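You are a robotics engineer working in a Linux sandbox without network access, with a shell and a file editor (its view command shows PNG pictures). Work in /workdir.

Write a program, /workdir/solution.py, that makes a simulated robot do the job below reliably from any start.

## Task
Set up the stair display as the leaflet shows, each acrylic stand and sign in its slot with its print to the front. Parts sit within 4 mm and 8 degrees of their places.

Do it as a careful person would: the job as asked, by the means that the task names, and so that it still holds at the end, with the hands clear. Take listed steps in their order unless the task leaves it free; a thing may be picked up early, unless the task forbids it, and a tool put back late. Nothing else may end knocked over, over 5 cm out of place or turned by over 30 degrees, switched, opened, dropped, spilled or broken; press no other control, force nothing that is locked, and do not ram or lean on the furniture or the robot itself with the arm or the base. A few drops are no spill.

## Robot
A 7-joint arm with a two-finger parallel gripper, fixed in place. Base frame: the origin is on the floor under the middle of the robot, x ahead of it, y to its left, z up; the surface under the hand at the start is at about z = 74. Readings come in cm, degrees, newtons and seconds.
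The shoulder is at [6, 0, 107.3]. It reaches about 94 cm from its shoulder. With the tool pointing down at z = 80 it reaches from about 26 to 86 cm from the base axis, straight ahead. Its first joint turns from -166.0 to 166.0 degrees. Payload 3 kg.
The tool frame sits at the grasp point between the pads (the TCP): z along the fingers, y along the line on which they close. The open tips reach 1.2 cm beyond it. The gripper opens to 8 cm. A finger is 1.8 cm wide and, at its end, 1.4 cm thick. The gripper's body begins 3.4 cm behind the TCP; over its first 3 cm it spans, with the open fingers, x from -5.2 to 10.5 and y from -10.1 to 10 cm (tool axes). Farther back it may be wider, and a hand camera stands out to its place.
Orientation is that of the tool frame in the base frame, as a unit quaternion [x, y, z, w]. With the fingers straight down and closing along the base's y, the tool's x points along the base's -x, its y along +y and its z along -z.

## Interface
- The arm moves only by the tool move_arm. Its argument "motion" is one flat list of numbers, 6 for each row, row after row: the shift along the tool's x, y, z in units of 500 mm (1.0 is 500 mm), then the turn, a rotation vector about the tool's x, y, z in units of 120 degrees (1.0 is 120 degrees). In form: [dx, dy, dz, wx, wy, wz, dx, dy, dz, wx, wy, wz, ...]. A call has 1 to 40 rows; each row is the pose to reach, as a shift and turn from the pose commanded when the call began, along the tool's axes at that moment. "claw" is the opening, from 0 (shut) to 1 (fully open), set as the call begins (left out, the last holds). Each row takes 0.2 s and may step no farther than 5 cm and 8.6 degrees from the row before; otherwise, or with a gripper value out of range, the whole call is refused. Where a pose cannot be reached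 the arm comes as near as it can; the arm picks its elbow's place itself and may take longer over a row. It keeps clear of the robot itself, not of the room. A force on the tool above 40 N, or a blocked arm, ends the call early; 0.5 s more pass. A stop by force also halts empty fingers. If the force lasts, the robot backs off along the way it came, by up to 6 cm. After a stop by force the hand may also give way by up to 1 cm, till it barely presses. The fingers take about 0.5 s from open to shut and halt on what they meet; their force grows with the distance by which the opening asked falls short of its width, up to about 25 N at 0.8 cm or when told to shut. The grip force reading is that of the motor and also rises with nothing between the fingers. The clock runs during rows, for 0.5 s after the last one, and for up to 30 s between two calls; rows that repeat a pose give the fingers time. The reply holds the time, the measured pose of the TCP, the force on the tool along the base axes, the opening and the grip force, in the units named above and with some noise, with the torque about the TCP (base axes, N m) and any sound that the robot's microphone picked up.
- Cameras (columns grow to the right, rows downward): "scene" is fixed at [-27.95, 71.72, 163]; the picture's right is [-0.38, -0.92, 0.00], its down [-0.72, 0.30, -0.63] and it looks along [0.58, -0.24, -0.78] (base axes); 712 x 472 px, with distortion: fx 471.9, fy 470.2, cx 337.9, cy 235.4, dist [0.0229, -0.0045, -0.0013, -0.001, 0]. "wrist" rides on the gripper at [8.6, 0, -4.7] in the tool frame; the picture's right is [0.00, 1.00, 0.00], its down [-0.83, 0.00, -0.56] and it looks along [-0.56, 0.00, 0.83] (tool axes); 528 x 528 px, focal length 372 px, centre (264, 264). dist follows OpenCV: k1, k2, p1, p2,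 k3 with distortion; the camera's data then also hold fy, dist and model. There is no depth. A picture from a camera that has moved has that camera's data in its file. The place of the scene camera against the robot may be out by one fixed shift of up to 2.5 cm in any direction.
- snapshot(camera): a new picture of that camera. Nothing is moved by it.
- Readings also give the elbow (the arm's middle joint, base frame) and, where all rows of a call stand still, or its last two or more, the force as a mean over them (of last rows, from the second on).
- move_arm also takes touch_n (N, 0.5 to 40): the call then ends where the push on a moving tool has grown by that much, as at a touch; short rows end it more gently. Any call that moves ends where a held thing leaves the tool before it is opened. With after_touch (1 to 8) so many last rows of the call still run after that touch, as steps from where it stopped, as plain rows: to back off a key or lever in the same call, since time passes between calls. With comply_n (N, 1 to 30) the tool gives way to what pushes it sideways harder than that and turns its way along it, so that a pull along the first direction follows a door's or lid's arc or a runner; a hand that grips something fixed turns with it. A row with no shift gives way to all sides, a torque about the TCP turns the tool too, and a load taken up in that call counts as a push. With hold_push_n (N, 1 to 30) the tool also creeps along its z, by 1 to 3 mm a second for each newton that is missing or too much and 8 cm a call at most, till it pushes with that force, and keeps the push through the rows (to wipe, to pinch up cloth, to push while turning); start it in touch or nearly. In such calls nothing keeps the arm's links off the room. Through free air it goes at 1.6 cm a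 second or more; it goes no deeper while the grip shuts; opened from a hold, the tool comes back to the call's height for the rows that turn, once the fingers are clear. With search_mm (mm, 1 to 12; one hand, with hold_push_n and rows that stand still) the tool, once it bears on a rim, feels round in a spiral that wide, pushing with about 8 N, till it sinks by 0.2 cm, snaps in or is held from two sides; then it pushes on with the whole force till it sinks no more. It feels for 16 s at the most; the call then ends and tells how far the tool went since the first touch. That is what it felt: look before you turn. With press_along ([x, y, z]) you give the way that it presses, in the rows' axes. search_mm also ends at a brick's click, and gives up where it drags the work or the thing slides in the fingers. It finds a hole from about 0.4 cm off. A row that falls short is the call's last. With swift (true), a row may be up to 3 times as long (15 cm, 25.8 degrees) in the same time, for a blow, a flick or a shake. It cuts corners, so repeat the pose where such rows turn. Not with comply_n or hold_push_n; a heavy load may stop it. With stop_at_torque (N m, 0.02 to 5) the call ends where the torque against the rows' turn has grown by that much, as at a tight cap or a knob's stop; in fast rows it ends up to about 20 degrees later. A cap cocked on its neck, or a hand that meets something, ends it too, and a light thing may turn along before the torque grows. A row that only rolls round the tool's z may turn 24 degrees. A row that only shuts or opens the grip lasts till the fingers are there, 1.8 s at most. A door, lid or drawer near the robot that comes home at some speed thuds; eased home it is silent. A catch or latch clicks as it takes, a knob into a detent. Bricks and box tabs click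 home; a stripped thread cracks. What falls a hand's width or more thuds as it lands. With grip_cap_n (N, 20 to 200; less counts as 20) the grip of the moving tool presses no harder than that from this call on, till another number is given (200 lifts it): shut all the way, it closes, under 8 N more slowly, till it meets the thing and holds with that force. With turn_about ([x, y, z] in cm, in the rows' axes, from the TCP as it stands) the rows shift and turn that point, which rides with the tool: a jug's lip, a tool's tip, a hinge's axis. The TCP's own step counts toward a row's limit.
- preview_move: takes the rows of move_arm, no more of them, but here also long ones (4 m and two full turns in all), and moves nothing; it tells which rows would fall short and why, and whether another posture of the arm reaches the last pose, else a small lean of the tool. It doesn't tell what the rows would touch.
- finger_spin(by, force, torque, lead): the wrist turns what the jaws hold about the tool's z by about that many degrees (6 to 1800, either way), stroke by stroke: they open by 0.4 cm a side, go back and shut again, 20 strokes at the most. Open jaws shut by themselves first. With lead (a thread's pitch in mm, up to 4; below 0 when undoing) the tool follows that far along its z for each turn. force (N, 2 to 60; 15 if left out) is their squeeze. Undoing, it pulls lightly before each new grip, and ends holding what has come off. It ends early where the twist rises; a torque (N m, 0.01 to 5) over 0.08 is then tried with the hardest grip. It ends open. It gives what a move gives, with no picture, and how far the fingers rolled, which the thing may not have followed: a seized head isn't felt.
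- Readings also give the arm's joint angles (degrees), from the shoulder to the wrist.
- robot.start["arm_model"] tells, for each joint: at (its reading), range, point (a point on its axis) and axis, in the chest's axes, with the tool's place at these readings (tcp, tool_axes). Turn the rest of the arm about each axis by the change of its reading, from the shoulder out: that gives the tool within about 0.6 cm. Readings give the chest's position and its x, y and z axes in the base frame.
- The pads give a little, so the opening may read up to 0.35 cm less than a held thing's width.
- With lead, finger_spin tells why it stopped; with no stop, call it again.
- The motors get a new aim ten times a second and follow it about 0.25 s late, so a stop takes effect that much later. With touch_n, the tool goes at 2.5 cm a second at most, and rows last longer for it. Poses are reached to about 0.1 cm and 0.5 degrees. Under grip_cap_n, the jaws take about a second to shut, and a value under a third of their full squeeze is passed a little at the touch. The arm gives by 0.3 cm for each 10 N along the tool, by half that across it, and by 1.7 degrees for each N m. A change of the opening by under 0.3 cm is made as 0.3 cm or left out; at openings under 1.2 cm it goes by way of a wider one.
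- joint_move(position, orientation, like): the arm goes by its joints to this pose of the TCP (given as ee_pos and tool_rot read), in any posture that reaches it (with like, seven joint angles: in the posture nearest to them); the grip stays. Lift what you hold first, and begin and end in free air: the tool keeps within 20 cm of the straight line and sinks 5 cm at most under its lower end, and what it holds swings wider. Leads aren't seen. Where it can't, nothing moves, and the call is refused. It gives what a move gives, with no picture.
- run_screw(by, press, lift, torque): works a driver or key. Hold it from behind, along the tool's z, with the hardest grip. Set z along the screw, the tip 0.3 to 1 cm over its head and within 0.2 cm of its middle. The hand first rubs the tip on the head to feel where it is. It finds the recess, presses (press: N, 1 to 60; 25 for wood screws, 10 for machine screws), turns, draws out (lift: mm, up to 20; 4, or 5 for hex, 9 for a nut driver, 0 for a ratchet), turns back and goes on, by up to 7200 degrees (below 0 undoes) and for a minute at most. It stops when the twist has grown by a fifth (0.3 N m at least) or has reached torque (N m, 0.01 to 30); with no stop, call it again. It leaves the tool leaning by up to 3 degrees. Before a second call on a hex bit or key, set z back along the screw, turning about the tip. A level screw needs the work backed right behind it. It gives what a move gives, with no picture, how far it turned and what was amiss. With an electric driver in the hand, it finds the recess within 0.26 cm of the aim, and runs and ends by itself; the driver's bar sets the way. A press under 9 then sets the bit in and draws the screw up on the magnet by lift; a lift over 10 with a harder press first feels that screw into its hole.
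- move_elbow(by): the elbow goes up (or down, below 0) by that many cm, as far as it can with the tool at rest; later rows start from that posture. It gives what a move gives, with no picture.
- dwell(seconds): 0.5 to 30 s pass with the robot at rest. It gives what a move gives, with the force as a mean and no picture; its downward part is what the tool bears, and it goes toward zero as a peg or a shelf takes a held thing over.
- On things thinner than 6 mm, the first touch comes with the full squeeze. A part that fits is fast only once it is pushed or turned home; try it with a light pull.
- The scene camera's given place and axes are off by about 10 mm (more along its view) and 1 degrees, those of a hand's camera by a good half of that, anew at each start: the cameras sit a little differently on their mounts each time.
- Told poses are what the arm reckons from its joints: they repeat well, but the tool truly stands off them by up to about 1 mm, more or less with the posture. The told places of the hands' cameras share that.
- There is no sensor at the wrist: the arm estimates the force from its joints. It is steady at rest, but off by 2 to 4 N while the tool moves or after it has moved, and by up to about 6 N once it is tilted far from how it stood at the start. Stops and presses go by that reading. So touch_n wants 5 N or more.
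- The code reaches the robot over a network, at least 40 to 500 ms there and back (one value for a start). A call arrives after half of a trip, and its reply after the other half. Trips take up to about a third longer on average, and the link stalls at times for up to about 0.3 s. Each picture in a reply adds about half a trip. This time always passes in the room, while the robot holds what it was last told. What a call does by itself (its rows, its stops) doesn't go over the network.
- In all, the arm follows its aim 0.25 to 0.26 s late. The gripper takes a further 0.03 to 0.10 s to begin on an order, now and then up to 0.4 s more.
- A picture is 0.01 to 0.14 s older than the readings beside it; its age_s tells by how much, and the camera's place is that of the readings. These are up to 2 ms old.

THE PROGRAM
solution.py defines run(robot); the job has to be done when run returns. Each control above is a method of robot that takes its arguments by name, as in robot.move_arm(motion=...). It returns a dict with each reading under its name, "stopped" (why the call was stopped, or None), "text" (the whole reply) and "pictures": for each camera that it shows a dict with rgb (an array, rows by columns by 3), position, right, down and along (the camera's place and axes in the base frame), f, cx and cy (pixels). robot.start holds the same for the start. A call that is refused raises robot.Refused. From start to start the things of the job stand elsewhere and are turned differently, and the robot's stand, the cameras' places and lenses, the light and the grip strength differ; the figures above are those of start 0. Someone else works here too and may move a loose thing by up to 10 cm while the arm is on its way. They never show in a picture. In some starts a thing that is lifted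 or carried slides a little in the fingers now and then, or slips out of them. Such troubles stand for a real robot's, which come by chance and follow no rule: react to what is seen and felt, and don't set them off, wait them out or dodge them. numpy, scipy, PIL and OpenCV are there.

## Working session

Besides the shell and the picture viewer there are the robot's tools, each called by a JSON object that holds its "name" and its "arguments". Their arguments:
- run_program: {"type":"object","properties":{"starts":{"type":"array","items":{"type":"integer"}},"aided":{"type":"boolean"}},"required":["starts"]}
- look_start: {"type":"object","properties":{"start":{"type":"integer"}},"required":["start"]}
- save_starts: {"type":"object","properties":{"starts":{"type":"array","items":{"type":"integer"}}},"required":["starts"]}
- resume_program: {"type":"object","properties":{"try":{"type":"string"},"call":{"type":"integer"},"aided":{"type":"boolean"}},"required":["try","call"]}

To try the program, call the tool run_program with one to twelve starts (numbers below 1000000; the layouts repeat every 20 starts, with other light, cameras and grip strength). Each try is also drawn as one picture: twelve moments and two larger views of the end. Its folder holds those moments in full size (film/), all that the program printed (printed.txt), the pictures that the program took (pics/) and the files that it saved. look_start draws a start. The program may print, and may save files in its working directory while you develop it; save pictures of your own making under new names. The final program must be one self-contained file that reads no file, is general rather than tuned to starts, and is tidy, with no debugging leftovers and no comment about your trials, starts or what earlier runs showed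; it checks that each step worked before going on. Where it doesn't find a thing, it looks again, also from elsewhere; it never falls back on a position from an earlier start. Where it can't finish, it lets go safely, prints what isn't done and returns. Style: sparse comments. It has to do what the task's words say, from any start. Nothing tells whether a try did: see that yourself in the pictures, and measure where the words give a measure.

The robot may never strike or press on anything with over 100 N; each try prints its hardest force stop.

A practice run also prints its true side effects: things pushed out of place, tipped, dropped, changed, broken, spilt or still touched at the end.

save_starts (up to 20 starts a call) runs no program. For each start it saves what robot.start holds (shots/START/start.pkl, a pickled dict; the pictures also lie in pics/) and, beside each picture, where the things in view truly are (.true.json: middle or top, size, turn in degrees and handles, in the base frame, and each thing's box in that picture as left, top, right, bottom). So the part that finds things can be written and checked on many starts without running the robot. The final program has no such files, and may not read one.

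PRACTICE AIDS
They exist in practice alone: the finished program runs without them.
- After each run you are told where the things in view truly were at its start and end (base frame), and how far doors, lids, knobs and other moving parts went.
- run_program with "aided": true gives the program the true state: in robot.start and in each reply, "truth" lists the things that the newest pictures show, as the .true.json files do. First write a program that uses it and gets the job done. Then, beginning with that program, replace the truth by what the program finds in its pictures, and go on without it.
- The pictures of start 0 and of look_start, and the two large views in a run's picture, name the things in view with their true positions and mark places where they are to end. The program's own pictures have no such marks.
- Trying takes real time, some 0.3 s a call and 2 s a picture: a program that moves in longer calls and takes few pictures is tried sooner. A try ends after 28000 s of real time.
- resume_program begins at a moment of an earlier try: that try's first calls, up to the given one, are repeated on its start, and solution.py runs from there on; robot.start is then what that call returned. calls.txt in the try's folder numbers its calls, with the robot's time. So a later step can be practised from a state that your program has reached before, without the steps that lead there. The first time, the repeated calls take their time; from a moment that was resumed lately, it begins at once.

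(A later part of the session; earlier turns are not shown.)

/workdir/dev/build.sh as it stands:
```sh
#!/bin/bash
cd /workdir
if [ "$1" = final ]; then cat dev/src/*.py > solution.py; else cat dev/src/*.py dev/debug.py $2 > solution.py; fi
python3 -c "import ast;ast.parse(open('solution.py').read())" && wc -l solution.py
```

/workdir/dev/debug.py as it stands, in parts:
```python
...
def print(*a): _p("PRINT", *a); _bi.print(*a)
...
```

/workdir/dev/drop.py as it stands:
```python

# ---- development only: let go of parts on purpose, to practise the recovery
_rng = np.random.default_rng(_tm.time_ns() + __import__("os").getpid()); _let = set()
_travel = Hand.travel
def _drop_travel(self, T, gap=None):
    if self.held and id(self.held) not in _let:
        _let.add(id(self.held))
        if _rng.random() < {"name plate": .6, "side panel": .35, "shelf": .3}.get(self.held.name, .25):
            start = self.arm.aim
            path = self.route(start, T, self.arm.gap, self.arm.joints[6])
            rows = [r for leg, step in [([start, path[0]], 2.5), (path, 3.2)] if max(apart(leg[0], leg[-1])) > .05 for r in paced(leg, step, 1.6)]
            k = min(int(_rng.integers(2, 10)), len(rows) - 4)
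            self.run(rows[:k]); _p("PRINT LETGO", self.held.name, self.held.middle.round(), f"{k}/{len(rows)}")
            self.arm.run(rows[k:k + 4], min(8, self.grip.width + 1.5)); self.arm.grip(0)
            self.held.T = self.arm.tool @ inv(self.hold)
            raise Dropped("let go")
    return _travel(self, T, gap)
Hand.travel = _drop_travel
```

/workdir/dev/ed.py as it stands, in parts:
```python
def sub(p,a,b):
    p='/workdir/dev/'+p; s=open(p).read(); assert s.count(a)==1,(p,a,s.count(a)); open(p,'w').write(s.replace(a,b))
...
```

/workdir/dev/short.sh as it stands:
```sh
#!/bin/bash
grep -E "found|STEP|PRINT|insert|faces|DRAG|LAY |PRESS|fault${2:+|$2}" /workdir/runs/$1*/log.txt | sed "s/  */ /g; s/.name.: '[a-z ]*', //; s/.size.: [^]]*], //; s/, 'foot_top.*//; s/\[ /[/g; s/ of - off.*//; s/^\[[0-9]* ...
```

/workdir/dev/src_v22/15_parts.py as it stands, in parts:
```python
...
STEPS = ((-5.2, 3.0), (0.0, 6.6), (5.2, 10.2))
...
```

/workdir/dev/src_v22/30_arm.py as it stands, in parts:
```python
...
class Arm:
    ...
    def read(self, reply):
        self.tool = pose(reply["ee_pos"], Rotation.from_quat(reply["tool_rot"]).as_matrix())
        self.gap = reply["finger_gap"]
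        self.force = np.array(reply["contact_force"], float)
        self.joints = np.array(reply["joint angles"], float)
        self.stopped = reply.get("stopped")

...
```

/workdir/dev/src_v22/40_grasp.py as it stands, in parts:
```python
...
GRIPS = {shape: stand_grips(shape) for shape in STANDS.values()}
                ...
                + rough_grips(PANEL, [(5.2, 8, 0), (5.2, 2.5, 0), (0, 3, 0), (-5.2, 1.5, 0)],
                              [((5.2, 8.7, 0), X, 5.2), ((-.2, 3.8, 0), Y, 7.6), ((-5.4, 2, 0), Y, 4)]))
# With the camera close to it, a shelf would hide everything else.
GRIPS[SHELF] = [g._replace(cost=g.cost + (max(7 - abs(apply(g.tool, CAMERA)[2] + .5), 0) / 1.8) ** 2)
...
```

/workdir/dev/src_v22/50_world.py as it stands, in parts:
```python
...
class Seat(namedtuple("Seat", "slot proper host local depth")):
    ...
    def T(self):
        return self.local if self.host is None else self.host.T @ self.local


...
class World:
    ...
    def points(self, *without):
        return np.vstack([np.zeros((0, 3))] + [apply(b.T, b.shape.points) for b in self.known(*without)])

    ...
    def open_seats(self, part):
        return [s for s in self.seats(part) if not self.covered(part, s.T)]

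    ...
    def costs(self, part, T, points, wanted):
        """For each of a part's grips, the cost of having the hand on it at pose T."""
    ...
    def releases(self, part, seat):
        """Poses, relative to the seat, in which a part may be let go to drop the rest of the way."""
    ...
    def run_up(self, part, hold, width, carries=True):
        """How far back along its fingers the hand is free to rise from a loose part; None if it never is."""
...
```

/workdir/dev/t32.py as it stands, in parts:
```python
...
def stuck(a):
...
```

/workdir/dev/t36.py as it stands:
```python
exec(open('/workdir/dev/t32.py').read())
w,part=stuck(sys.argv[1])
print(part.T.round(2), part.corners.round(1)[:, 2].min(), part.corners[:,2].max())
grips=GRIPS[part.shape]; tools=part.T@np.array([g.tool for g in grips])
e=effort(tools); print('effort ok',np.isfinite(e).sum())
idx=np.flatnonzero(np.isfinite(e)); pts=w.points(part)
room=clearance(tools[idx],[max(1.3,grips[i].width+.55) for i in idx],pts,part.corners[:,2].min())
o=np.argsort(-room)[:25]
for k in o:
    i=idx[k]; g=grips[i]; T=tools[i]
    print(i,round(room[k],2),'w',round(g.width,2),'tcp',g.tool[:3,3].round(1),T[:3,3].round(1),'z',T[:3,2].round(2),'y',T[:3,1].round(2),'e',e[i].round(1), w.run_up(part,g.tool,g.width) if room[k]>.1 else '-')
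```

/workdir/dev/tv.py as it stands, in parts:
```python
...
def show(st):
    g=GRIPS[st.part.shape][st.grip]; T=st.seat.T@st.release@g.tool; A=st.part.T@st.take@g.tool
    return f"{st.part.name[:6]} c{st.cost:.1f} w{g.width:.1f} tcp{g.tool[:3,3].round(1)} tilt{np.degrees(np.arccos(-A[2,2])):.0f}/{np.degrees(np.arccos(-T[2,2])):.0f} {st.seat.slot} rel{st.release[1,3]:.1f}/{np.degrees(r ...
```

View /workdir/v/a.png

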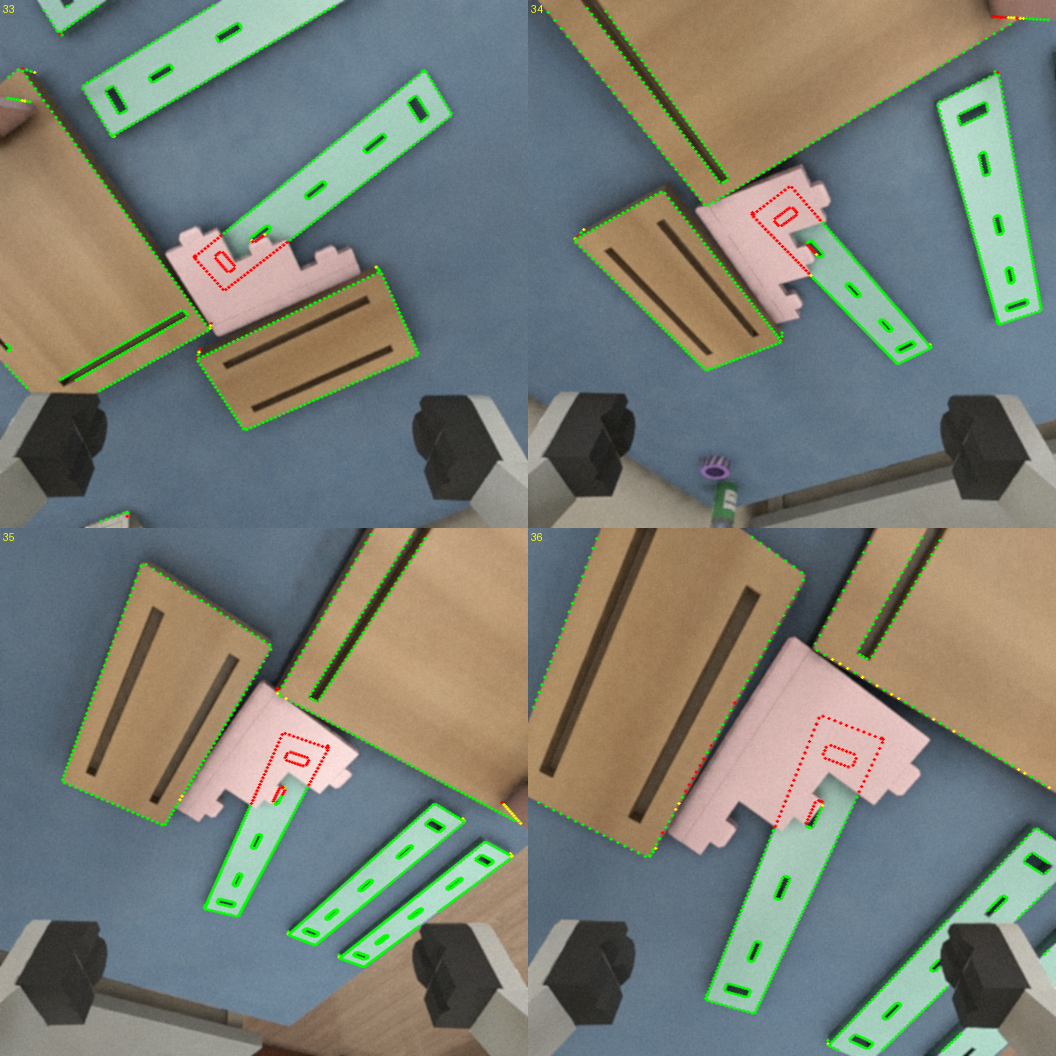

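```bash
cd /workdir/dev && python3 - <<'E'
exec(open('ed.py').read())
sub('src/40_grasp.py', """                              [((5.2, 8.7, 0), X, 5.2), ((-.2, 3.8, 0), Y, 7.6), ((-5.4, 2, 0), Y, 4)]))""",
"""                              [((5.2, 8.7, 0), X, 5.2), ((-.2, 3.8, 0), Y, 7.6), ((-5.4, 2, 0), Y, 4)]
                              + [((x - .2, h + .9, 0), X, 2) for x, h in STEPS[1:]]))""")
E
cd /workdir; dev/build.sh; python3 dev/t36.py 033_start811:38:panel 2>&1 | head -24; python3 dev/t32.py 033_start811:38:panel; head -12 dev/shot.py
```

```text
2165 solution.py
[[ 6.400e-01 -7.600e-01 -7.000e-02  3.925e+01]
 [-7.700e-01 -6.300e-01 -1.200e-01  7.099e+01]
 [ 4.000e-02  1.300e-01 -9.900e-01  7.471e+01]
 [ 0.000e+00  0.000e+00  0.000e+00  1.000e+00]] 74.0 76.7946779517253
effort ok 244
1696 1.0 w 2 tcp [ 5.  11.5 -0.3] [33.7 59.9 76.8] z [ 0.52  0.39 -0.76] y [ 0.64 -0.77  0.04] e 1.1 None
1797 1.0 w 2 tcp [ 5.  11.  -0.5] [34.1 60.3 76.9] z [-0.23 -0.25 -0.94] y [-0.64  0.77 -0.04] e 0.2 None
1669 1.0 w 2 tcp [ 5.  11.1 -0.9] [34.  60.2 77.3] z [-0.01 -0.06 -1.  ] y [-0.64  0.77 -0.04] e 0.0 None
1668 1.0 w 2 tcp [ 5.  11.1 -0.9] [34.  60.2 77.3] z [-0.01 -0.06 -1.  ] y [ 0.64 -0.77  0.04] e 0.0 None
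1665 1.0 w 2 tcp [ 5.  11.  -1.1] [34.2 60.3 77.4] z [-0.27 -0.28 -0.92] y [-0.64  0.77 -0.04] e 0.3 0
1663 1.0 w 2 tcp [ 5.  11.  -1.1] [34.2 60.3 77.5] z [-0.39 -0.37 -0.84] y [-0.64  0.77 -0.04] e 1.1 0
1671 1.0 w 2 tcp [ 5.  11.2 -1.1] [34.  60.2 77.4] z [ 0.13  0.05 -0.99] y [-0.64  0.77 -0.04] e 0.0 None
1670 1.0 w 2 tcp [ 5.  11.2 -1.1] [34.  60.2 77.4] z [ 0.13  0.05 -0.99] y [ 0.64 -0.77  0.04] e 0.0 None
1673 1.0 w 2 tcp [ 5.  11.2 -1.1] [34.  60.2 77.5] z [ 0.26  0.16 -0.95] y [-0.64  0.77 -0.04] e 0.5 0
1678 1.0 w 2 tcp [ 5.  11.4 -1.1] [33.8 60.1 77.5] z [ 0.58  0.45 -0.68] y [ 0.64 -0.77  0.04] e 1.2 0
1676 1.0 w 2 tcp [ 5.  11.3 -1.1] [33.9 60.1 77.5] z [ 0.49  0.37 -0.79] y [ 0.64 -0.77  0.04] e 1.1 0
1674 1.0 w 2 tcp [ 5.  11.2 -1.2] [34.  60.2 77.5] z [ 0.38  0.27 -0.89] y [ 0.64 -0.77  0.04] e 0.9 0
1672 1.0 w 2 tcp [ 5.  11.2 -1.1] [34.  60.2 77.5] z [ 0.26  0.16 -0.95] y [ 0.64 -0.77  0.04] e 0.4 0
1692 1.0 w 2 tcp [ 5.  11.4 -0.4] [33.8 60.  76.8] z [ 0.39  0.28 -0.88] y [ 0.64 -0.77  0.04] e 1.0 None
1666 1.0 w 2 tcp [ 5.  11.1 -0.9] [34.1 60.3 77.3] z [-0.14 -0.17 -0.98] y [ 0.64 -0.77  0.04] e 0.1 0
1667 1.0 w 2 tcp [ 5.  11.1 -0.9] [34.1 60.3 77.3] z [-0.14 -0.17 -0.98] y [-0.64  0.77 -0.04] e 0.1 0
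1689 1.0 w 2 tcp [ 5.  11.3 -0.5] [33.9 60.1 76.9] z [ 0.24  0.15 -0.96] y [-0.64  0.77 -0.04] e 0.5 None
1688 1.0 w 2 tcp [ 5.  11.3 -0.5] [33.9 60.1 76.9] z [ 0.24  0.15 -0.96] y [ 0.64 -0.77  0.04] e 0.4 None
1793 1.0 w 2 tcp [ 5.  10.9 -0.5] [34.2 60.3 76.8] z [-0.38 -0.36 -0.85] y [-0.64  0.77 -0.04] e 1.0 None
[1906, 1426, 1882, 1450, 1018, 1882, 1882, 1880, 1930, 1800, 1920, 1500]
033_start811:38:panel [35.  67.4 75.5] spots [[-5.0, 79.0], [73.0, -3.0], [5.0, 89.0]]
   side p c3.1 w2.0 tcp[ 5.  11.1 -0.9] tilt13/0 None rel0.0/0 back 0 lean 5.0 [-1. 83.]
   side p c3.1 w2.0 tcp[ 5.  11.1 -0.9] tilt13/0 None rel0.0/0 back 0 lean 5.0 [-1. 83.]
   blockers []
   time 4.9 0.9
# python3 dev/shot.py run out idx,idx [scale] [cols] [crop x0,y0,x1,y1]
exec(open('/workdir/dev/tv.py').read())
def restore(s):
    pic=dict(s['pic'],rgb=cv2.imdecode(s['pic']['rgb'],1)); v=View(pic,s['mount'],s['balance']); v.tool=s['tool']; v.bearing=0
    v.hand=[Body("finger", FINGER, ("black",), v.tool @ turn(Z, a) @ shift(0, s['gap'] / 2, 0)) for a in (0, 180)]
    w=World()
    for b,T in zip(w.bodies,s['poses']): b.T=T
    for p,st in zip(w.parts,s['seats']):
        if st:
            slot=st[0]; k=slot if slot is None or isinstance(slot,str) else slot[0]
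            host={'groove':w.base,'step':w.base,'front':w.base,'tray':w.tray,'rack':w.rack,None:None}.get(k) if k!='shelf' else w.holder(('step',slot[1]))
            p.seat=Seat(slot,st[1],host,st[2],1.0); p.host=host
```

```bash
cd /workdir; cat dev/res.py; python3 dev/res.py 033_start811 22 "(35,67.4,75.5)" "side panel"
```

```text
# python3 dev/res.py run pic [extra hook] : builds solution.py that goes on from that picture of that run; prints the call to resume from
import base64,subprocess
exec(open('/workdir/dev/shot.py').read())
run,i=sys.argv[1],int(sys.argv[2]); S=shots(run); k=[j for j,s in enumerate(S) if s['poses'][0] is not None][0]
V=[restore(dict(s,mount=S[-1]['mount'],balance=S[-1]['balance']))[0] for s in S[:k]]; w0=restore(S[k+6])[1]
chart=Chart(V,TABLE,(-95,-95),(100,95))
ground = np.maximum(cv2.blur(chart.of("table"), (5, 5)), maximum_filter(1 - chart.free_of(w0.known()), 9))
inner = cv2.erode(ground, cv2.getStructuringElement(cv2.MORPH_ELLIPSE, (29, 29)))
s=S[i-1]; nx=S[min(i,len(S)-1)]
st=dict(bare=(chart.low + 2 * np.argwhere(inner[::4, ::4] > .4)).tolist(),mount=s['mount'].tolist(),balance=np.array(s['balance']).tolist(),
  poses=[None if T is None else T.tolist() for T in s['poses']],seats=[x and (x[0],x[2].tolist()) for x in s['seats']],last=(s['tool'][:3,3] if len(sys.argv)<4 else np.array(eval(sys.argv[3]),float)).tolist())
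open('/tmp/hook.py','w').write('_st='+repr(st)+'''
def _survey(self):
    w=self.world; self.hand.mount=np.array(_st['mount']); self.hand.balance=np.float32(_st['balance']); w.bare=np.array(_st['bare'])
    for b,T in zip(w.bodies,_st['poses']): b.T=None if T is None else np.array(T); b.last=np.array(_st['last']) if T is None else None
    for p,s in zip(w.parts,_st['seats']):
        if s: p.sit(min([q for q in w.seats(p) if q.slot==s[0]],key=lambda q:abs(q.local-np.array(s[1])).max()))
    if _only: GOALS[:]=[g for g in GOALS if g[0] in _only or all(w.holder(x) and w.holder(x).seat.proper for x in g[1])]
Finder.survey=_survey
_only='''+repr(sys.argv[4].split(',') if len(sys.argv)>4 else None)+'\n')
subprocess.run(['dev/build.sh','dev','/tmp/hook.py']); print('call',s['call'],[b.name for b,T in zip(World().bodies,s['poses']) if T is None])
2174 solution.py
call 63 []
```

{"name": "resume_program", "arguments": {"try": "033_start811", "call": 63, "aided": true}}

```text
start 811: the program ran to its end; ended at 255 s after 66 calls; force stops 0; side effects: none; picture: runs/034_start811/film.png
truly, at the start (base frame, cm): display base middle [41.0, 47.4, 75.1], turned 46.0 degrees; stepped side panel middle [41.4, 72.2, 80.6], turned -47.0 degrees; stepped side panel middle [45.8, 76.3, 80.6], turned -47.0 degrees; slotted shelf middle [10.7, 54.4, 74.5], turned -46.0 degrees; slotted shelf middle [17.6, 59.8, 74.5], turned -48.0 degrees; slotted shelf middle [27.7, 70.3, 74.5], turned -36.0 degrees; frog acrylic stand middle [65.9, 27.6, 77.9], turned -42.0 degrees; price sign middle [76.9, 27.8, 77.7], turned -42.0 degrees; bird acrylic stand middle [65.0, 38.5, 77.7], turned -42.0 degrees; cat acrylic stand middle [66.8, 16.6, 78.0], turned -42.0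 degrees; rabbit acrylic stand middle [70.9, 33.1, 78.3], turned -42.0 degrees; bear acrylic stand middle [54.9, 27.3, 77.9], turned -42.0 degrees; cloud acrylic stand middle [71.8, 22.2, 77.7], turned -42.0 degrees; star acrylic stand middle [60.9, 22.0, 78.0], turned -42.0 degrees; fish acrylic stand middle [60.0, 32.9, 77.7], turned -42.0 degrees; name plate middle [75.8, 38.5, 77.0], turned -42.0 degrees
truly, at the end (base frame, cm): display base middle [41.0, 47.4, 75.1], turned 46.0 degrees; stepped side panel middle [47.7, 56.0, 80.4], turned 136.0 degrees; stepped side panel middle [32.7, 40.4, 80.4], turned 136.0 degrees; slotted shelf middle [10.7, 54.4, 74.5], turned -46.0 degrees; slotted shelf middle [17.6, 59.8, 74.5], turned -48.0 degrees; slotted shelf middle [27.7, 70.3, 74.5], turned -36.0 degrees; frog acrylic stand middle [65.9, 27.6, 77.9], turned -42.0 degrees; price sign middle [76.9, 27.8, 77.7], turned -42.0 degrees; bird acrylic stand middle [65.0, 38.5, 77.7], turned -42.0 degrees; cat acrylic stand middle [66.8, 16.6, 78.0], turned -42.0 degrees; rabbit acrylic stand middle [70.9, 33.1, 78.3], turned -42.0 degrees; bear acrylic stand middle [54.9, 27.3, 77.9], turned -42.0 degrees; cloud acrylic stand middle [71.8, 22.2, 77.7], turned -42.0 degrees; star acrylic stand middle [60.9, 22.0, 78.0], turned -42.0 degrees; fish acrylic stand middle [60.0, 32.9, 77.7], turned -42.0 degrees; name plate middle [75.8, 38.5, 77.0], turned -42.0 degrees
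The display is set up.
```

```bash
cd /workdir; dev/short.sh 034_start811 "held|LAY"; cp -r dev/src dev/src_v23; dev/build.sh dev dev/drop.py
```

```text
p0] STEP side panel c3.1 w2.0 tcp[5. 11.1 -0.9] tilt13/0 -> None False rel0.0/0 up0 rough
p2] held truth-est [-0.03 0.08 0.08] tilt 82
p2] held side panel True q0.00 n0 [0. 0. 0.] [0. 0. 0.]
p2] LAY [-1.06 82.94 75.35] [-162. 67.1 -2.9]
p3] held truth-est [0. 0.02 0.07] tilt 94
p3] held side panel True q0.00 n0 [0. 0. 0.] [0. 0. 0.]
p4] LAY done
p4] STEP side panel c15.6 w5.2 tcp[5.2 9. -1.1] tilt48/42 -> (rack, -1) False rel0.2/0 up0 
p6] held truth-est [0. 0.02 0.06] tilt 90
p6] held side panel True q0.90 n94 [-0.02 0. -0.14] [1. -0.1 -0.2]
p7] held truth-est [-0.03 0.05 -0.06] tilt 2
p7] held side panel True q0.66 n100 [-0.01 -0. 0.02] [-0. -0.1 -0. ]
p7] insert True left 0.06
p9] STEP side panel c0.7 w5.2 tcp[5.2 9.8 0.1] tilt20/20 -> (groove, 1) True rel0.2/0 up0 
p11] held truth-est [0.06 0.03 0.08] tilt 1
p11] held side panel True q0.52 n134 [-0.04 0.03 0.1 ] [-1.1 -0.4 -0.2]
p11] insert False left 1.06
p12] held truth-est [-0.03 -0.02 0.14] tilt 2
p12] held side panel True q0.52 n129 [-0.07 0.09 -0.2 ] [1.4 0.3 -0.4]
p12] insert True left 0.04
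p16] PRINT The display is set up.
2183 solution.py
```

{"name": "run_program", "arguments": {"starts": [816,817,818,819,820,821], "aided": true}}

```text
start 816: the program ran to its end; ended at 1327 s after 636 calls; force stops 0; side effects: none; picture: runs/035_start816/film.png
truly, at the start (base frame, cm): display base middle [62.5, 17.6, 75.1], turned 175.0 degrees; stepped side panel middle [75.7, 51.1, 80.6], turned -120.0 degrees; stepped side panel middle [80.9, 48.1, 80.6], turned -120.0 degrees; slotted shelf middle [45.4, 67.0, 74.5], turned -99.0 degrees; slotted shelf middle [43.3, 30.0, 74.5], turned 85.0 degrees; slotted shelf middle [60.6, 57.4, 74.5], turned -85.0 degrees; frog acrylic stand middle [56.6, -10.5, 77.9], turned -100.0 degrees; price sign middle [62.5, -19.7, 77.7], turned -100.0 degrees; bird acrylic stand middle [65.4, -4.0, 77.7], turned -100.0 degrees; cat acrylic stand middle [47.8, -17.0, 78.0], turned -100.0 degrees; rabbit acrylic stand middle [64.0, -11.9, 78.3], turned -100.0 degrees; bear acrylic stand middle [50.6, -1.3, 77.9], turned -100.0 degrees; cloud acrylic stand middle [55.2, -18.4, 77.7], turned -100.0 degrees; star acrylic stand middle [49.2, -9.2, 78.0], turned -100.0 degrees; fish acrylic stand middle [58.0, -2.7, 77.7], turned -100.0 degrees; name plate middle [71.1, -13.2, 77.0], turned -100.0 degrees
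truly, at the end (base frame, cm): display base middle [62.5, 17.6, 75.1], turned 175.0 degrees; stepped side panel middle [73.1, 15.6, 80.4], turned -95.0 degrees; stepped side panel middle [51.6, 17.3, 80.4], turned -95.0 degrees; slotted shelf middle [62.0, 11.5, 85.5], turned -5.0 degrees; slotted shelf middle [62.8, 21.8, 78.3], turned -5.0 degrees; slotted shelf middle [62.4, 16.7, 81.9], turned -5.0 degrees; frog acrylic stand middle [69.2, 21.3, 80.6], turned 175.0 degrees; price sign middle [62.8, 21.8, 80.5], turned 175.0 degrees; bird acrylic stand middle [56.4, 22.3, 80.5], turned 175.0 degrees; cat acrylic stand middle [68.8, 16.1, 84.4], turned 175.0 degrees; rabbit acrylic stand middle [62.4, 16.7, 84.7], turned 175.0 degrees; bear acrylic stand middle [56.1, 17.2, 84.2], turned 175.0 degrees; cloud acrylic stand middle [68.4, 11.0, 87.7], turned 175.0 degrees; star acrylic stand middle [62.0, 11.5, 88.0], turned 175.0 degrees; fish acrylic stand middle [49.0, -37.0, 74.2], turned 134.0 degrees; name plate middle [63.1, 26.1, 76.8], turned 175.0 degrees
star: let go
fish: let go
name plate: let go
Not in place: fish

start 817: the program ran to its end; ended at 1439 s after 674 calls; force stops 0; side effects: none; picture: runs/035_start817/film.png
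truly, at the start (base frame, cm): display base middle [39.7, 62.6, 75.1], turned -133.0 degrees; stepped side panel middle [13.3, 74.2, 80.6], turned -38.0 degrees; stepped side panel middle [16.9, 78.9, 80.6], turned -38.0 degrees; slotted shelf middle [3.8, 49.9, 74.5], turned 139.0 degrees; slotted shelf middle [8.1, 55.7, 74.5], turned -45.0 degrees; slotted shelf middle [12.3, 62.5, 74.5], turned -43.0 degrees; frog acrylic stand middle [48.0, 32.1, 77.9], turned -51.0 degrees; price sign middle [58.9, 30.7, 77.7], turned -51.0 degrees; bird acrylic stand middle [48.7, 43.0, 77.7], turned -51.0 degrees; cat acrylic stand middle [47.3, 21.1, 78.0], turned -51.0 degrees; rabbit acrylic stand middle [53.8, 36.9, 78.3], turned -51.0 degrees; bear acrylic stand middle [37.1, 33.5, 77.9], turned -51.0 degrees; cloud acrylic stand middle [53.1, 25.9, 77.7], turned -51.0 degrees; star acrylic stand middle [42.2, 27.3, 78.0], turned -51.0 degrees; fish acrylic stand middle [43.0, 38.2, 77.7], turned -51.0 degrees; name plate middle [59.5, 41.5, 77.0], turned -51.0 degrees
truly, at the end (base frame, cm): display base middle [39.7, 62.6, 75.1], turned -133.0 degrees; stepped side panel middle [33.2, 53.9, 80.4], turned -43.0 degrees; stepped side panel middle [47.9, 69.6, 80.4], turned -43.0 degrees; slotted shelf middle [36.6, 65.4, 78.3], turned -133.0 degrees; slotted shelf middle [40.4, 61.8, 81.9], turned -133.0 degrees; slotted shelf middle [44.2, 58.3, 85.5], turned -133.0 degrees; frog acrylic stand middle [41.0, 70.1, 80.6], turned -134.0 degrees; price sign middle [36.6, 65.3, 80.5], turned -133.0 degrees; bird acrylic stand middle [32.2, 60.7, 80.5], turned -133.0 degrees; cat acrylic stand middle [61.1, 7.0, 74.2], turned 180.0 degrees; rabbit acrylic stand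 middle [40.4, 61.9, 84.7], turned -134.0 degrees; bear acrylic stand middle [36.0, 57.1, 84.2], turned -133.0 degrees; cloud acrylic stand middle [48.5, 63.0, 87.7], turned -133.0 degrees; star acrylic stand middle [44.2, 58.4, 88.0], turned -133.0 degrees; fish acrylic stand middle [39.8, 53.6, 87.7], turned -133.0 degrees; name plate middle [33.5, 68.3, 76.8], turned -133.0 degrees
side panel: let go
shelf: let go
star: let go
cat: let go
name plate: let go
Not in place: cat

start 818: the program ran to its end; ended at 1308 s after 578 calls; force stops 0; side effects: none; picture: runs/035_start818/film.png
truly, at the start (base frame, cm): display base middle [47.4, 46.6, 75.1], turned 43.0 degrees; stepped side panel middle [32.1, 76.9, 80.6], turned -47.0 degrees; stepped side panel middle [36.5, 81.0, 80.6], turned -47.0 degrees; slotted shelf middle [20.4, 55.9, 74.5], turned -38.0 degrees; slotted shelf middle [40.7, 63.2, 74.5], turned 41.0 degrees; slotted shelf middle [17.8, 73.7, 74.5], turned -56.0 degrees; frog acrylic stand middle [64.6, 25.4, 77.9], turned -40.0 degrees; price sign middle [75.6, 26.0, 77.7], turned -40.0 degrees; bird acrylic stand middle [63.4, 36.3, 77.7], turned -40.0 degrees; cat acrylic stand middle [65.8, 14.5, 78.0], turned -40.0 degrees; rabbit acrylic stand middle [69.5, 31.1, 78.3], turned -40.0 degrees; bear acrylic stand middle [53.7, 24.9, 77.9], turned -40.0 degrees; cloud acrylic stand middle [70.7, 20.3, 77.7], turned -40.0 degrees; star acrylic stand middle [59.8, 19.7, 78.0], turned -40.0 degrees; fish acrylic stand middle [58.6, 30.6, 77.7], turned -40.0 degrees; name plate middle [74.2, 36.7, 77.0], turned -40.0 degrees
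truly, at the end (base frame, cm): display base middle [47.4, 46.6, 75.1], turned 43.0 degrees; stepped side panel middle [54.6, 54.8, 80.4], turned 133.0 degrees; stepped side panel middle [38.6, 40.2, 80.4], turned 133.0 degrees; slotted shelf middle [50.3, 43.6, 78.3], turned -137.0 degrees; slotted shelf middle [46.7, 47.4, 81.9], turned -138.0 degrees; slotted shelf middle [43.2, 51.3, 85.5], turned -138.0 degrees; frog acrylic stand middle [45.5, 39.2, 80.6], turned 42.0 degrees; price sign middle [50.3, 43.6, 80.5], turned 43.0 degrees; bird acrylic stand middle [55.0, 47.9, 80.5], turned 43.0 degrees; cat acrylic stand middle [42.0, 43.1, 84.4], turned 42.0 degrees; rabbit acrylic stand middle [46.7, 47.4, 84.7], turned 42.0 degrees; bear acrylic stand middle [51.4, 51.7, 84.2], turned 42.0 degrees; cloud acrylic stand middle [38.5, 46.9, 87.7], turned 42.0 degrees; star acrylic stand middle [43.2, 51.3, 88.0], turned 43.0 degrees; fish acrylic stand middle [47.9, 55.6, 87.7], turned 42.0 degrees; name plate middle [53.1, 40.3, 76.8], turned 43.0 degrees
side panel: let go
side panel: it was not in its slot
shelf: let go
fish: let go
bear: let go
price: let go
name plate: let go
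The display is set up.

start 819: the program ran to its end; ended at 1251 s after 544 calls; force stops 0; side effects: none; picture: runs/035_start819/film.png
truly, at the start (base frame, cm): display base middle [41.8, 65.7, 75.1], turned -134.0 degrees; stepped side panel middle [15.0, 75.4, 80.6], turned -65.0 degrees; stepped side panel middle [20.4, 78.0, 80.6], turned -65.0 degrees; slotted shelf middle [2.7, 51.1, 74.5], turned -53.0 degrees; slotted shelf middle [5.8, 61.1, 74.5], turned 133.0 degrees; slotted shelf middle [10.1, 66.0, 74.5], turned -45.0 degrees; frog acrylic stand middle [54.5, 23.8, 77.9], turned -23.0 degrees; price sign middle [64.8, 27.6, 77.7], turned -23.0 degrees; bird acrylic stand middle [50.1, 33.9, 77.7], turned -23.0 degrees; cat acrylic stand middle [58.9, 13.8, 78.0], turned -23.0 degrees; rabbit acrylic stand middle [57.4, 30.7, 78.3], turned -23.0 degrees; bear acrylic stand middle [44.2, 20.0, 77.9], turned -23.0 degrees; cloud acrylic stand middle [61.9, 20.7, 77.7], turned -23.0 degrees; star acrylic stand middle [51.6, 16.9, 78.0], turned -23.0 degrees; fish acrylic stand middle [47.2, 26.9, 77.7], turned -23.0 degrees; name plate middle [60.3, 37.4, 77.0], turned -23.0 degrees
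truly, at the end (base frame, cm): display base middle [41.8, 65.7, 75.1], turned -134.0 degrees; stepped side panel middle [35.2, 57.0, 80.4], turned -44.0 degrees; stepped side panel middle [50.1, 72.7, 80.4], turned -44.0 degrees; slotted shelf middle [38.7, 68.6, 78.3], turned 46.0 degrees; slotted shelf middle [42.5, 64.9, 81.9], turned 46.0 degrees; slotted shelf middle [46.2, 61.3, 85.5], turned 46.0 degrees; frog acrylic stand middle [43.1, 73.2, 80.6], turned -134.0 degrees; price sign middle [38.7, 68.5, 80.5], turned -134.0 degrees; bird acrylic stand middle [34.2, 63.9, 80.5], turned -134.0 degrees; cat acrylic stand middle [46.9, 69.6, 84.4], turned -133.0 degrees; rabbit acrylic stand middle [42.5, 64.9, 84.7], turned -133.0 degrees; bear acrylic stand middle [38.1, 60.3, 84.2], turned -134.0 degrees; cloud acrylic stand middle [50.7, 66.0, 87.7], turned -133.0 degrees; star acrylic stand middle [46.3, 61.4, 88.0], turned -134.0 degrees; fish acrylic stand middle [41.8, 56.7, 87.7], turned -134.0 degrees; name plate middle [35.6, 71.6, 76.8], turned -134.0 degrees
side panel: let go
side panel: let go
shelf: let go
cat: let go
rabbit: let go
name plate: let go
The display is set up.

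start 820: the program ran to its end; ended at 976 s after 477 calls; force stops 0; side effects: none; picture: runs/035_start820/film.png
truly, at the start (base frame, cm): display base middle [46.6, 53.7, 75.1], turned 36.0 degrees; stepped side panel middle [35.7, 77.5, 80.6], turned -34.0 degrees; stepped side panel middle [39.1, 82.4, 80.6], turned -34.0 degrees; slotted shelf middle [7.8, 62.7, 74.5], turned -44.0 degrees; slotted shelf middle [15.3, 64.1, 74.5], turned -45.0 degrees; slotted shelf middle [22.1, 72.1, 74.5], turned -32.0 degrees; frog acrylic stand middle [58.6, 21.8, 77.9], turned -46.0 degrees; price sign middle [69.5, 21.2, 77.7], turned -46.0 degrees; bird acrylic stand middle [58.5, 32.7, 77.7], turned -46.0 degrees; cat acrylic stand middle [58.7, 10.8, 78.0], turned -46.0 degrees; rabbit acrylic stand middle [64.0, 27.0, 78.3], turned -46.0 degrees; bear acrylic stand middle [47.6, 22.4, 77.9], turned -46.0 degrees; cloud acrylic stand middle [64.1, 16.0, 77.7], turned -46.0 degrees; star acrylic stand middle [53.2, 16.6, 78.0], turned -46.0 degrees; fish acrylic stand middle [53.1, 27.5, 77.7], turned -46.0 degrees; name plate middle [69.3, 32.0, 77.0], turned -46.0 degrees
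truly, at the end (base frame, cm): display base middle [46.6, 53.7, 75.1], turned 36.0 degrees; stepped side panel middle [37.2, 48.2, 80.4], turned 126.0 degrees; stepped side panel middle [54.6, 61.1, 80.4], turned 126.0 degrees; slotted shelf middle [46.1, 54.5, 81.9], turned -144.0 degrees; slotted shelf middle [43.0, 58.7, 85.5], turned 36.0 degrees; slotted shelf middle [49.1, 50.3, 78.3], turned 36.0 degrees; frog acrylic stand middle [44.0, 46.5, 80.6], turned 36.0 degrees; price sign middle [49.1, 50.2, 80.5], turned 36.0 degrees; bird acrylic stand middle [54.3, 54.1, 80.5], turned 36.0 degrees; cat acrylic stand middle [40.9, 50.7, 84.4], turned 36.0 degrees; rabbit acrylic stand middle [46.1, 54.5, 84.7], turned 36.0 degrees; bear acrylic stand middle [51.2, 58.3, 84.2], turned 36.0 degrees; cloud acrylic stand middle [37.8, 54.9, 87.7], turned 36.0 degrees; star acrylic stand middle [43.0, 58.7, 88.0], turned 36.0 degrees; fish acrylic stand middle [48.2, 62.5, 87.7], turned 36.0 degrees; name plate middle [51.6, 46.8, 76.8], turned 36.0 degrees
side panel: let go
cloud: let go
bear: let go
name plate: let go
The display is set up.

start 821: the program ran to its end; ended at 2310 s after 893 calls; force stops 0; side effects: none; picture: runs/035_start821/film.png
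truly, at the start (base frame, cm): display base middle [29.8, 47.8, 75.1], turned -140.0 degrees; stepped side panel middle [28.5, 81.0, 80.6], turned -51.0 degrees; stepped side panel middle [33.2, 84.8, 80.6], turned -51.0 degrees; slotted shelf middle [-0.5, 61.3, 74.5], turned -36.0 degrees; slotted shelf middle [8.3, 64.1, 74.5], turned -45.0 degrees; slotted shelf middle [15.7, 73.7, 74.5], turned -46.0 degrees; frog acrylic stand middle [52.6, 22.4, 77.9], turned -28.0 degrees; price sign middle [63.2, 25.2, 77.7], turned -28.0 degrees; bird acrylic stand middle [49.1, 32.8, 77.7], turned -28.0 degrees; cat acrylic stand middle [56.1, 12.0, 78.0], turned -28.0 degrees; rabbit acrylic stand middle [56.2, 29.0, 78.3], turned -28.0 degrees; bear acrylic stand middle [42.0, 19.6, 77.9], turned -28.0 degrees; cloud acrylic stand middle [59.7, 18.6, 77.7], turned -28.0 degrees; star acrylic stand middle [49.1, 15.8, 78.0], turned -28.0 degrees; fish acrylic stand middle [45.6, 26.1, 77.7], turned -28.0 degrees; name plate middle [59.6, 35.4, 77.0], turned -28.0 degrees
truly, at the end (base frame, cm): display base middle [29.8, 47.8, 75.1], turned -140.0 degrees; stepped side panel middle [38.8, 53.8, 80.4], turned -50.0 degrees; stepped side panel middle [22.2, 40.0, 80.4], turned -50.0 degrees; slotted shelf middle [30.4, 47.1, 81.9], turned -140.0 degrees; slotted shelf middle [27.1, 51.0, 78.3], turned -140.0 degrees; slotted shelf middle [33.7, 43.1, 85.5], turned -140.0 degrees; frog acrylic stand middle [32.0, 55.2, 80.6], turned -140.0 degrees; price sign middle [27.1, 51.0, 80.5], turned -140.0 degrees; bird acrylic stand middle [22.2, 46.9, 80.5], turned -141.0 degrees; cat acrylic stand middle [35.3, 51.3, 84.4], turned -140.0 degrees; rabbit acrylic stand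 middle [30.4, 47.1, 84.7], turned -140.0 degrees; bear acrylic stand middle [25.5, 43.0, 84.2], turned -140.0 degrees; cloud acrylic stand middle [38.6, 47.3, 87.7], turned -140.0 degrees; star acrylic stand middle [33.8, 43.1, 88.0], turned -140.0 degrees; fish acrylic stand middle [28.8, 39.0, 87.7], turned -140.0 degrees; name plate middle [24.3, 54.3, 76.8], turned -140.0 degrees
side panel: let go
shelf: it has been moved
shelf: let go
star: let go
the star is not to be seen
star: it has been moved
star: it has been moved
star: the star is not to be seen
fish: it was not in its slot
fish: the grip missed
fish: no way to grip it
frog: let go
frog: the frog slipped out of the fingers
star: the star is not to be seen
fish: no way to grip it
name plate: let go
The display is set up.
```

```bash
cd /workdir; dev/short.sh 035_start816 "LAY" | grep -n -A40 "LETGO fish" | cut -c1-170; echo; dev/short.sh 035_start817 "LAY" | grep -A30 "LETGO cat" | cut -c1-170
```

```text
23:p56] PRINT LETGO fish [58. 2. 88.] 8/17
24-p56] PRINT fish: let go
25-p61] faces fish 2 [1.0, 1.0]
26-p61] found fish [42.65 2.29 74.25] [-0. -0. -103.7] None [{centre: [42.6, 2.3, 74.2], yaw: -104.0, tilt: 90
27-p63] STEP fish c1.1 w5.6 tcp[0.3 2.9 1.2] tilt15/15 -> None False rel0.0/0 up0 rough
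28-p65] LAY [48.82 -34.33 74.25] [0. -0. -175.]
29-p67] LAY done
30-p67] STEP fish c0.9 w5.3 tcp[-0. 2.7 1.1] tilt5/0 -> None False rel0.0/0 up0 rough
31-p69] LAY [47.07 -38.86 74.46] [2. 4.7 -45. ]
32-p71] LAY done
33-p71] STEP fish c0.9 w5.3 tcp[0. 2.7 1.1] tilt5/0 -> None False rel0.0/0 up0 rough
34-p73] LAY [50.93 -35.14 74.45] [5.9 -2.4 134.9]
35-p75] LAY done
36-p75] STEP fish c0.9 w5.3 tcp[-0. 2.7 1.1] tilt5/0 -> None False rel0.0/0 up0 rough
37-p77] LAY [46.32 -36.95 74.46] [3.9 3.9 -89.9]
38-p79] LAY done
39-p79] STEP fish c0.9 w5.3 tcp[0. 2.7 1.1] tilt5/0 -> None False rel0.0/0 up0 rough
40-p81] LAY [50.93 -35.14 74.45] [5.9 -2.4 134.9]
41-p83] LAY done
42-p83] STEP fish c0.9 w5.3 tcp[-0. 2.7 1.1] tilt5/0 -> None False rel0.0/0 up0 rough
43-p85] LAY [46.32 -36.95 74.46] [3.9 3.9 -89.9]
44-p87] LAY done
45-p87] STEP fish c0.9 w5.3 tcp[0. 2.7 1.1] tilt5/0 -> None False rel0.0/0 up0 rough
46-p89] LAY [51.68 -37.05 74.45] [3.9 -3.9 89.9]
47-p91] LAY done
48-p91] STEP fish c0.9 w5.3 tcp[-0. 2.7 1.1] tilt5/0 -> None False rel0.0/0 up0 rough
49-p93] LAY [50.86 -38.93 74.46] [-2. 4.7 45. ]
50-p95] LAY done
51-p95] STEP fish c0.9 w5.1 tcp[-0.2 2.7 1.1] tilt5/0 -> None False rel0.0/0 up0 rough
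52-p97] LAY [49.28 -34.35 74.7 ] [-5.2 -5.6 174.8]
53-p99] LAY done
54-p99] STEP fish c0.9 w5.3 tcp[-0. 2.7 1.1] tilt5/0 -> None False rel0.0/0 up0 rough
55-p101] LAY [47.07 -38.86 74.46] [2. 4.7 -45. ]
56-p103] LAY done
57-p103] STEP fish c0.9 w5.3 tcp[0. 2.7 1.1] tilt5/0 -> None False rel0.0/0 up0 rough
58-p105] LAY [50.93 -35.14 74.45] [5.9 -2.4 134.9]
59-p107] LAY done
60-p107] STEP fish c0.9 w5.3 tcp[-0. 2.7 1.1] tilt5/0 -> None False rel0.0/0 up0 rough
61-p109] LAY [48.95 -39.67 74.46] [0. 5. 0.]
62-p111] LAY done
63-p111] STEP fish c0.9 w5.3 tcp[0. 2.7 1.1] tilt5/0 -> None False rel0.0/0 up0 rough

p76] PRINT LETGO cat [48. 23. 81.] 4/43
p76] PRINT cat: let go
p81] faces cat 2 [1.0, 1.0]
p81] found cat [45.88 20.06 76.3 ] [169.5 -60.6 -0. ] None [{centre: [45.9, 20.1, 76.3], yaw: -39.0, tilt: 90
p83] STEP cat c1.0 w6.0 tcp[-0. 3. -1.2] tilt15/15 -> None False rel0.0/0 up0 rough
p85] LAY [58.88 9.12 74.25] [-166.3 -68.9 -0. ]
p87] LAY done
p87] STEP cat c0.9 w6.0 tcp[0. 3. -1.1] tilt5/0 -> None False rel0.0/0 up0 rough
p89] LAY [61. 4. 74.43] [-0. -175. -0.]
p91] LAY done
p91] STEP cat c0.9 w6.0 tcp[-0. 3. -1.1] tilt5/0 -> None False rel0.0/0 up0 rough
p93] LAY [63.12 9.12 74.43] [-164.4 68.1 7.2]
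p95] LAY done
p95] STEP cat c0.9 w6.0 tcp[0. 3. -1.1] tilt5/0 -> None False rel0.0/0 up0 rough
p97] LAY [63.12 4.88 74.43] [67.1 -162. 2.9]
p99] LAY done
p99] STEP cat c0.9 w6.0 tcp[-0. 3. -1.1] tilt5/0 -> None False rel0.0/0 up0 rough
p101] LAY [61. 10. 74.43] [-179.8 0. 7.9]
p103] LAY done
p103] STEP cat c0.9 w6.0 tcp[0. 3. -1.1] tilt5/0 -> None False rel0.0/0 up0 rough
p105] LAY [61. 4. 74.43] [-0. -175. -0.]
p107] LAY done
p107] STEP cat c0.9 w6.0 tcp[-0. 3. -1.1] tilt5/0 -> None False rel0.0/0 up0 rough
p109] LAY [63.12 9.12 74.43] [-164.4 68.1 7.2]
p111] LAY done
p111] STEP cat c0.9 w6.0 tcp[0. 3. -1.1] tilt5/0 -> None False rel0.0/0 up0 rough
p113] LAY [61. 4. 74.43] [-0. -175. -0.]
p115] LAY done
p115] STEP cat c0.9 w6.0 tcp[-0. 3. -1.1] tilt5/0 -> None False rel0.0/0 up0 rough
p117] LAY [61. 10. 74.43] [179.8 0. -7.9]
p119] LAY done
```

```bash
cd /workdir; dev/build.sh; cat > dev/t44.py <<'E'
exec(open('/workdir/dev/t32.py').read())
w,part=stuck(sys.argv[1])
goals=[s for s in w.open_seats(part) if s.proper]
print(part.T.round(2),[s.slot for s in goals])
pts=w.points(part)
start,takes=w.takes(part,pts); grips=GRIPS[part.shape]
print('start ok',[(i,round(start[i],1),grips[i].width.round(1),w.run_up(part,*grips[i][:2])) for i in np.flatnonzero(np.isfinite(start))])
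exact=np.array([not g.rough for g in grips])
fin=np.min([extra + w.costs(part, s.T @ release, pts, exact) for s in goals for extra, release in w.releases(part, s)], axis=0)
print('finish',[(i,round(fin[i],1),round(grips[i].width,1)) for i in np.flatnonzero(np.isfinite(fin))])
for way in (w.steps,w.detours):
    st=sorted(way(part,goals),key=lambda s:s.cost); print(len(st))
    for s in st[:5]: print('  ',show(s),w.run_up(part,*grips[s.grip][:2]))
E
python3 dev/t44.py 035_start816:71:fish 2>&1 | sed 's/np.float64//g; s/np.int64//g'; grep -A8 "p67\] LAY done" runs/035_start816/log.txt | cut -c1-400
```

```text
2165 solution.py
[[  0.71   0.7    0.    47.05]
 [ -0.7    0.71   0.   -38.92]
 [  0.     0.     1.    74.25]
 [  0.     0.     0.     1.  ]] [('shelf', 2, 2)]
start ok [((175), (4.3), (4.7), 0), ((177), (2.5), (4.7), 0), ((179), (2.3), (4.7), 0), ((181), (2.1), (4.7), 0), ((183), (1.8), (4.7), 0), ((185), (1.6), (4.7), 0), ((186), (1.6), (4.7), 0), ((187), (1.6), (4.7), 0), ((188), (1.6), (4.7), 0), ((189), (1.7), (4.7), 0), ((190), (1.8), (4.7), 0), ((192), (2.1), (4.7), 0), ((194), (2.3), (4.7), 0), ((196), (2.5), (4.7), 0), ((198), (4.3), (4.7), 0)]
finish [((13), (4.0), (0.5)), ((15), (4.0), (0.5)), ((17), (4.0), (0.5)), ((19), (4.0), (0.5)), ((21), (4.0), (0.5)), ((23), (4.0), (0.5)), ((25), (4.0), (0.5)), ((27), (4.0), (0.5)), ((29), (4.0), (0.5)), ((31), (4.0), (0.5)), ((33), (4.0), (0.5)), ((35), (4.1), (0.5)), ((36), (0.5), (0.5)), ((37), (0.4), (0.5)), ((38), (0.5), (0.5)), ((39), (0.5), (0.5)), ((40), (0.6), (0.5)), ((41), (0.5), (0.5)), ((42), (0.6), (0.5)), ((43), (0.5), (0.5)), ((44), (0.6), (0.5)), ((45), (0.5), (0.5)), ((46), (0.6), (0.5)), ((47), (0.5), (0.5)), ((48), (0.0), (0.5)), ((49), (0.0), (0.5)), ((50), (0.0), (0.5)), ((51), (0.0), (0.5)),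 ((52), (0.0), (0.5)), ((53), (0.0), (0.5)), ((54), (0.0), (0.5)), ((55), (0.0), (0.5)), ((56), (0.0), (0.5)), ((57), (0.0), (0.5)), ((58), (0.0), (0.5)), ((59), (0.0), (0.5)), ((60), (0.1), (0.5)), ((61), (0.2), (0.5)), ((62), (0.1), (0.5)), ((63), (0.2), (0.5)), ((64), (0.1), (0.5)), ((65), (0.2), (0.5)), ((66), (0.1), (0.5)), ((67), (0.4), (0.5)), ((68), (0.1), (0.5)), ((69), (1.1), (0.5)), ((70), (0.1), (0.5)), ((71), (2.4), (0.5)), ((72), (0.5), (0.5)), ((74), (1.2), (0.5)), ((76), (1.4), (0.5)), ((78), (2.7), (0.5)), ((80), (4.3), (0.5)), ((108), (5.2), (4.7)), ((109), (4.1), (4.7)), ((110), (6.0), (4.7)), ((111), (4.9), (4.7)), ((114), (4.4), (4.7)), ((115), (3.7), (4.7)), ((116), (5.2), (4.7)), ((117), (4.5), (4.7)), ((120), (3.7), (4.7)), ((121), (3.4), (4.7)), ((122), (4.5), (4.7)), ((123), (4.2), (4.7)), ((126), (3.3), (4.7)), ((127), (3.2), (4.7)), ((128), (4.1), (4.7)), ((129), (4.0), (4.7)), ((132), (3.2), (4.7)), ((133), (3.2), (4.7)), ((134), (4.0), (4.7)), ((135), (4.0), (4.7)), ((138), (3.1), (4.7)), ((139), (3.6), (4.7)), ((140), (3.9), (4.7)), ((141), (4.4), (4.7)), ((144), (3.2), (4.7)), ((146), (4.0), (4.7)), ((150), (3.2), (4.7)), ((152), (4.0), (4.7)), ((156), (3.4), (4.7)), ((158), (4.2), (4.7)), ((162), (3.7), (4.7)), ((164), (4.5), (4.7)), ((168), (4.1), (4.7)), ((170), (4.9), (4.7)), ((172), (7.1), (4.7)), ((174), (3.4), (4.7)), ((176), (3.6), (4.7)), ((178), (3.8), (4.7)), ((180), (4.0), (4.7)), ((216), (9.5), (4.7)), ((217), (7.7), (4.7)), ((218), (5.5), (4.7)), ((219), (3.9), (4.7)), ((220), (5.1), (4.7)), ((221), (3.8), (4.7)), ((222), (4.6), (4.7)), ((223), (3.5), (4.7)), ((224), (4.2), (4.7)), ((225), (3.4), (4.7))]
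0
0
[232 483s p67] LAY done
[233 483s p67] STEP fish c0.9 w5.3 tcp[-0.   2.7  1.1] tilt5/0 -> None False rel0.0/0 up0 rough
[235 494s p68]   fit fish+0 v1 q0.80/0.81 n95 [0.01 0.01 0.02] [-0. -0.  0.]
[241 502s p69]   held truth-est [ 0.08 -0.04  0.01] tilt 90
[241 502s p69]   held fish True q0.79 n77 [0.02 0.03 0.01] [-0.   0.   0.1]
[241 502s p69]   picked gap 5.24 q [-72.  41.  31. 116. -41.  38. -17.]
[241 502s p69] LAY [ 47.07 -38.86  74.46] [  2.    4.7 -45. ]
[243 508s p70]   held truth-est [-0.06  0.05  0.04] tilt 90
[243 508s p70]   held fish True q0.72 n77 [ 0.01 -0.01 -0.  ] [ 0.  -0.1  0.2]
```

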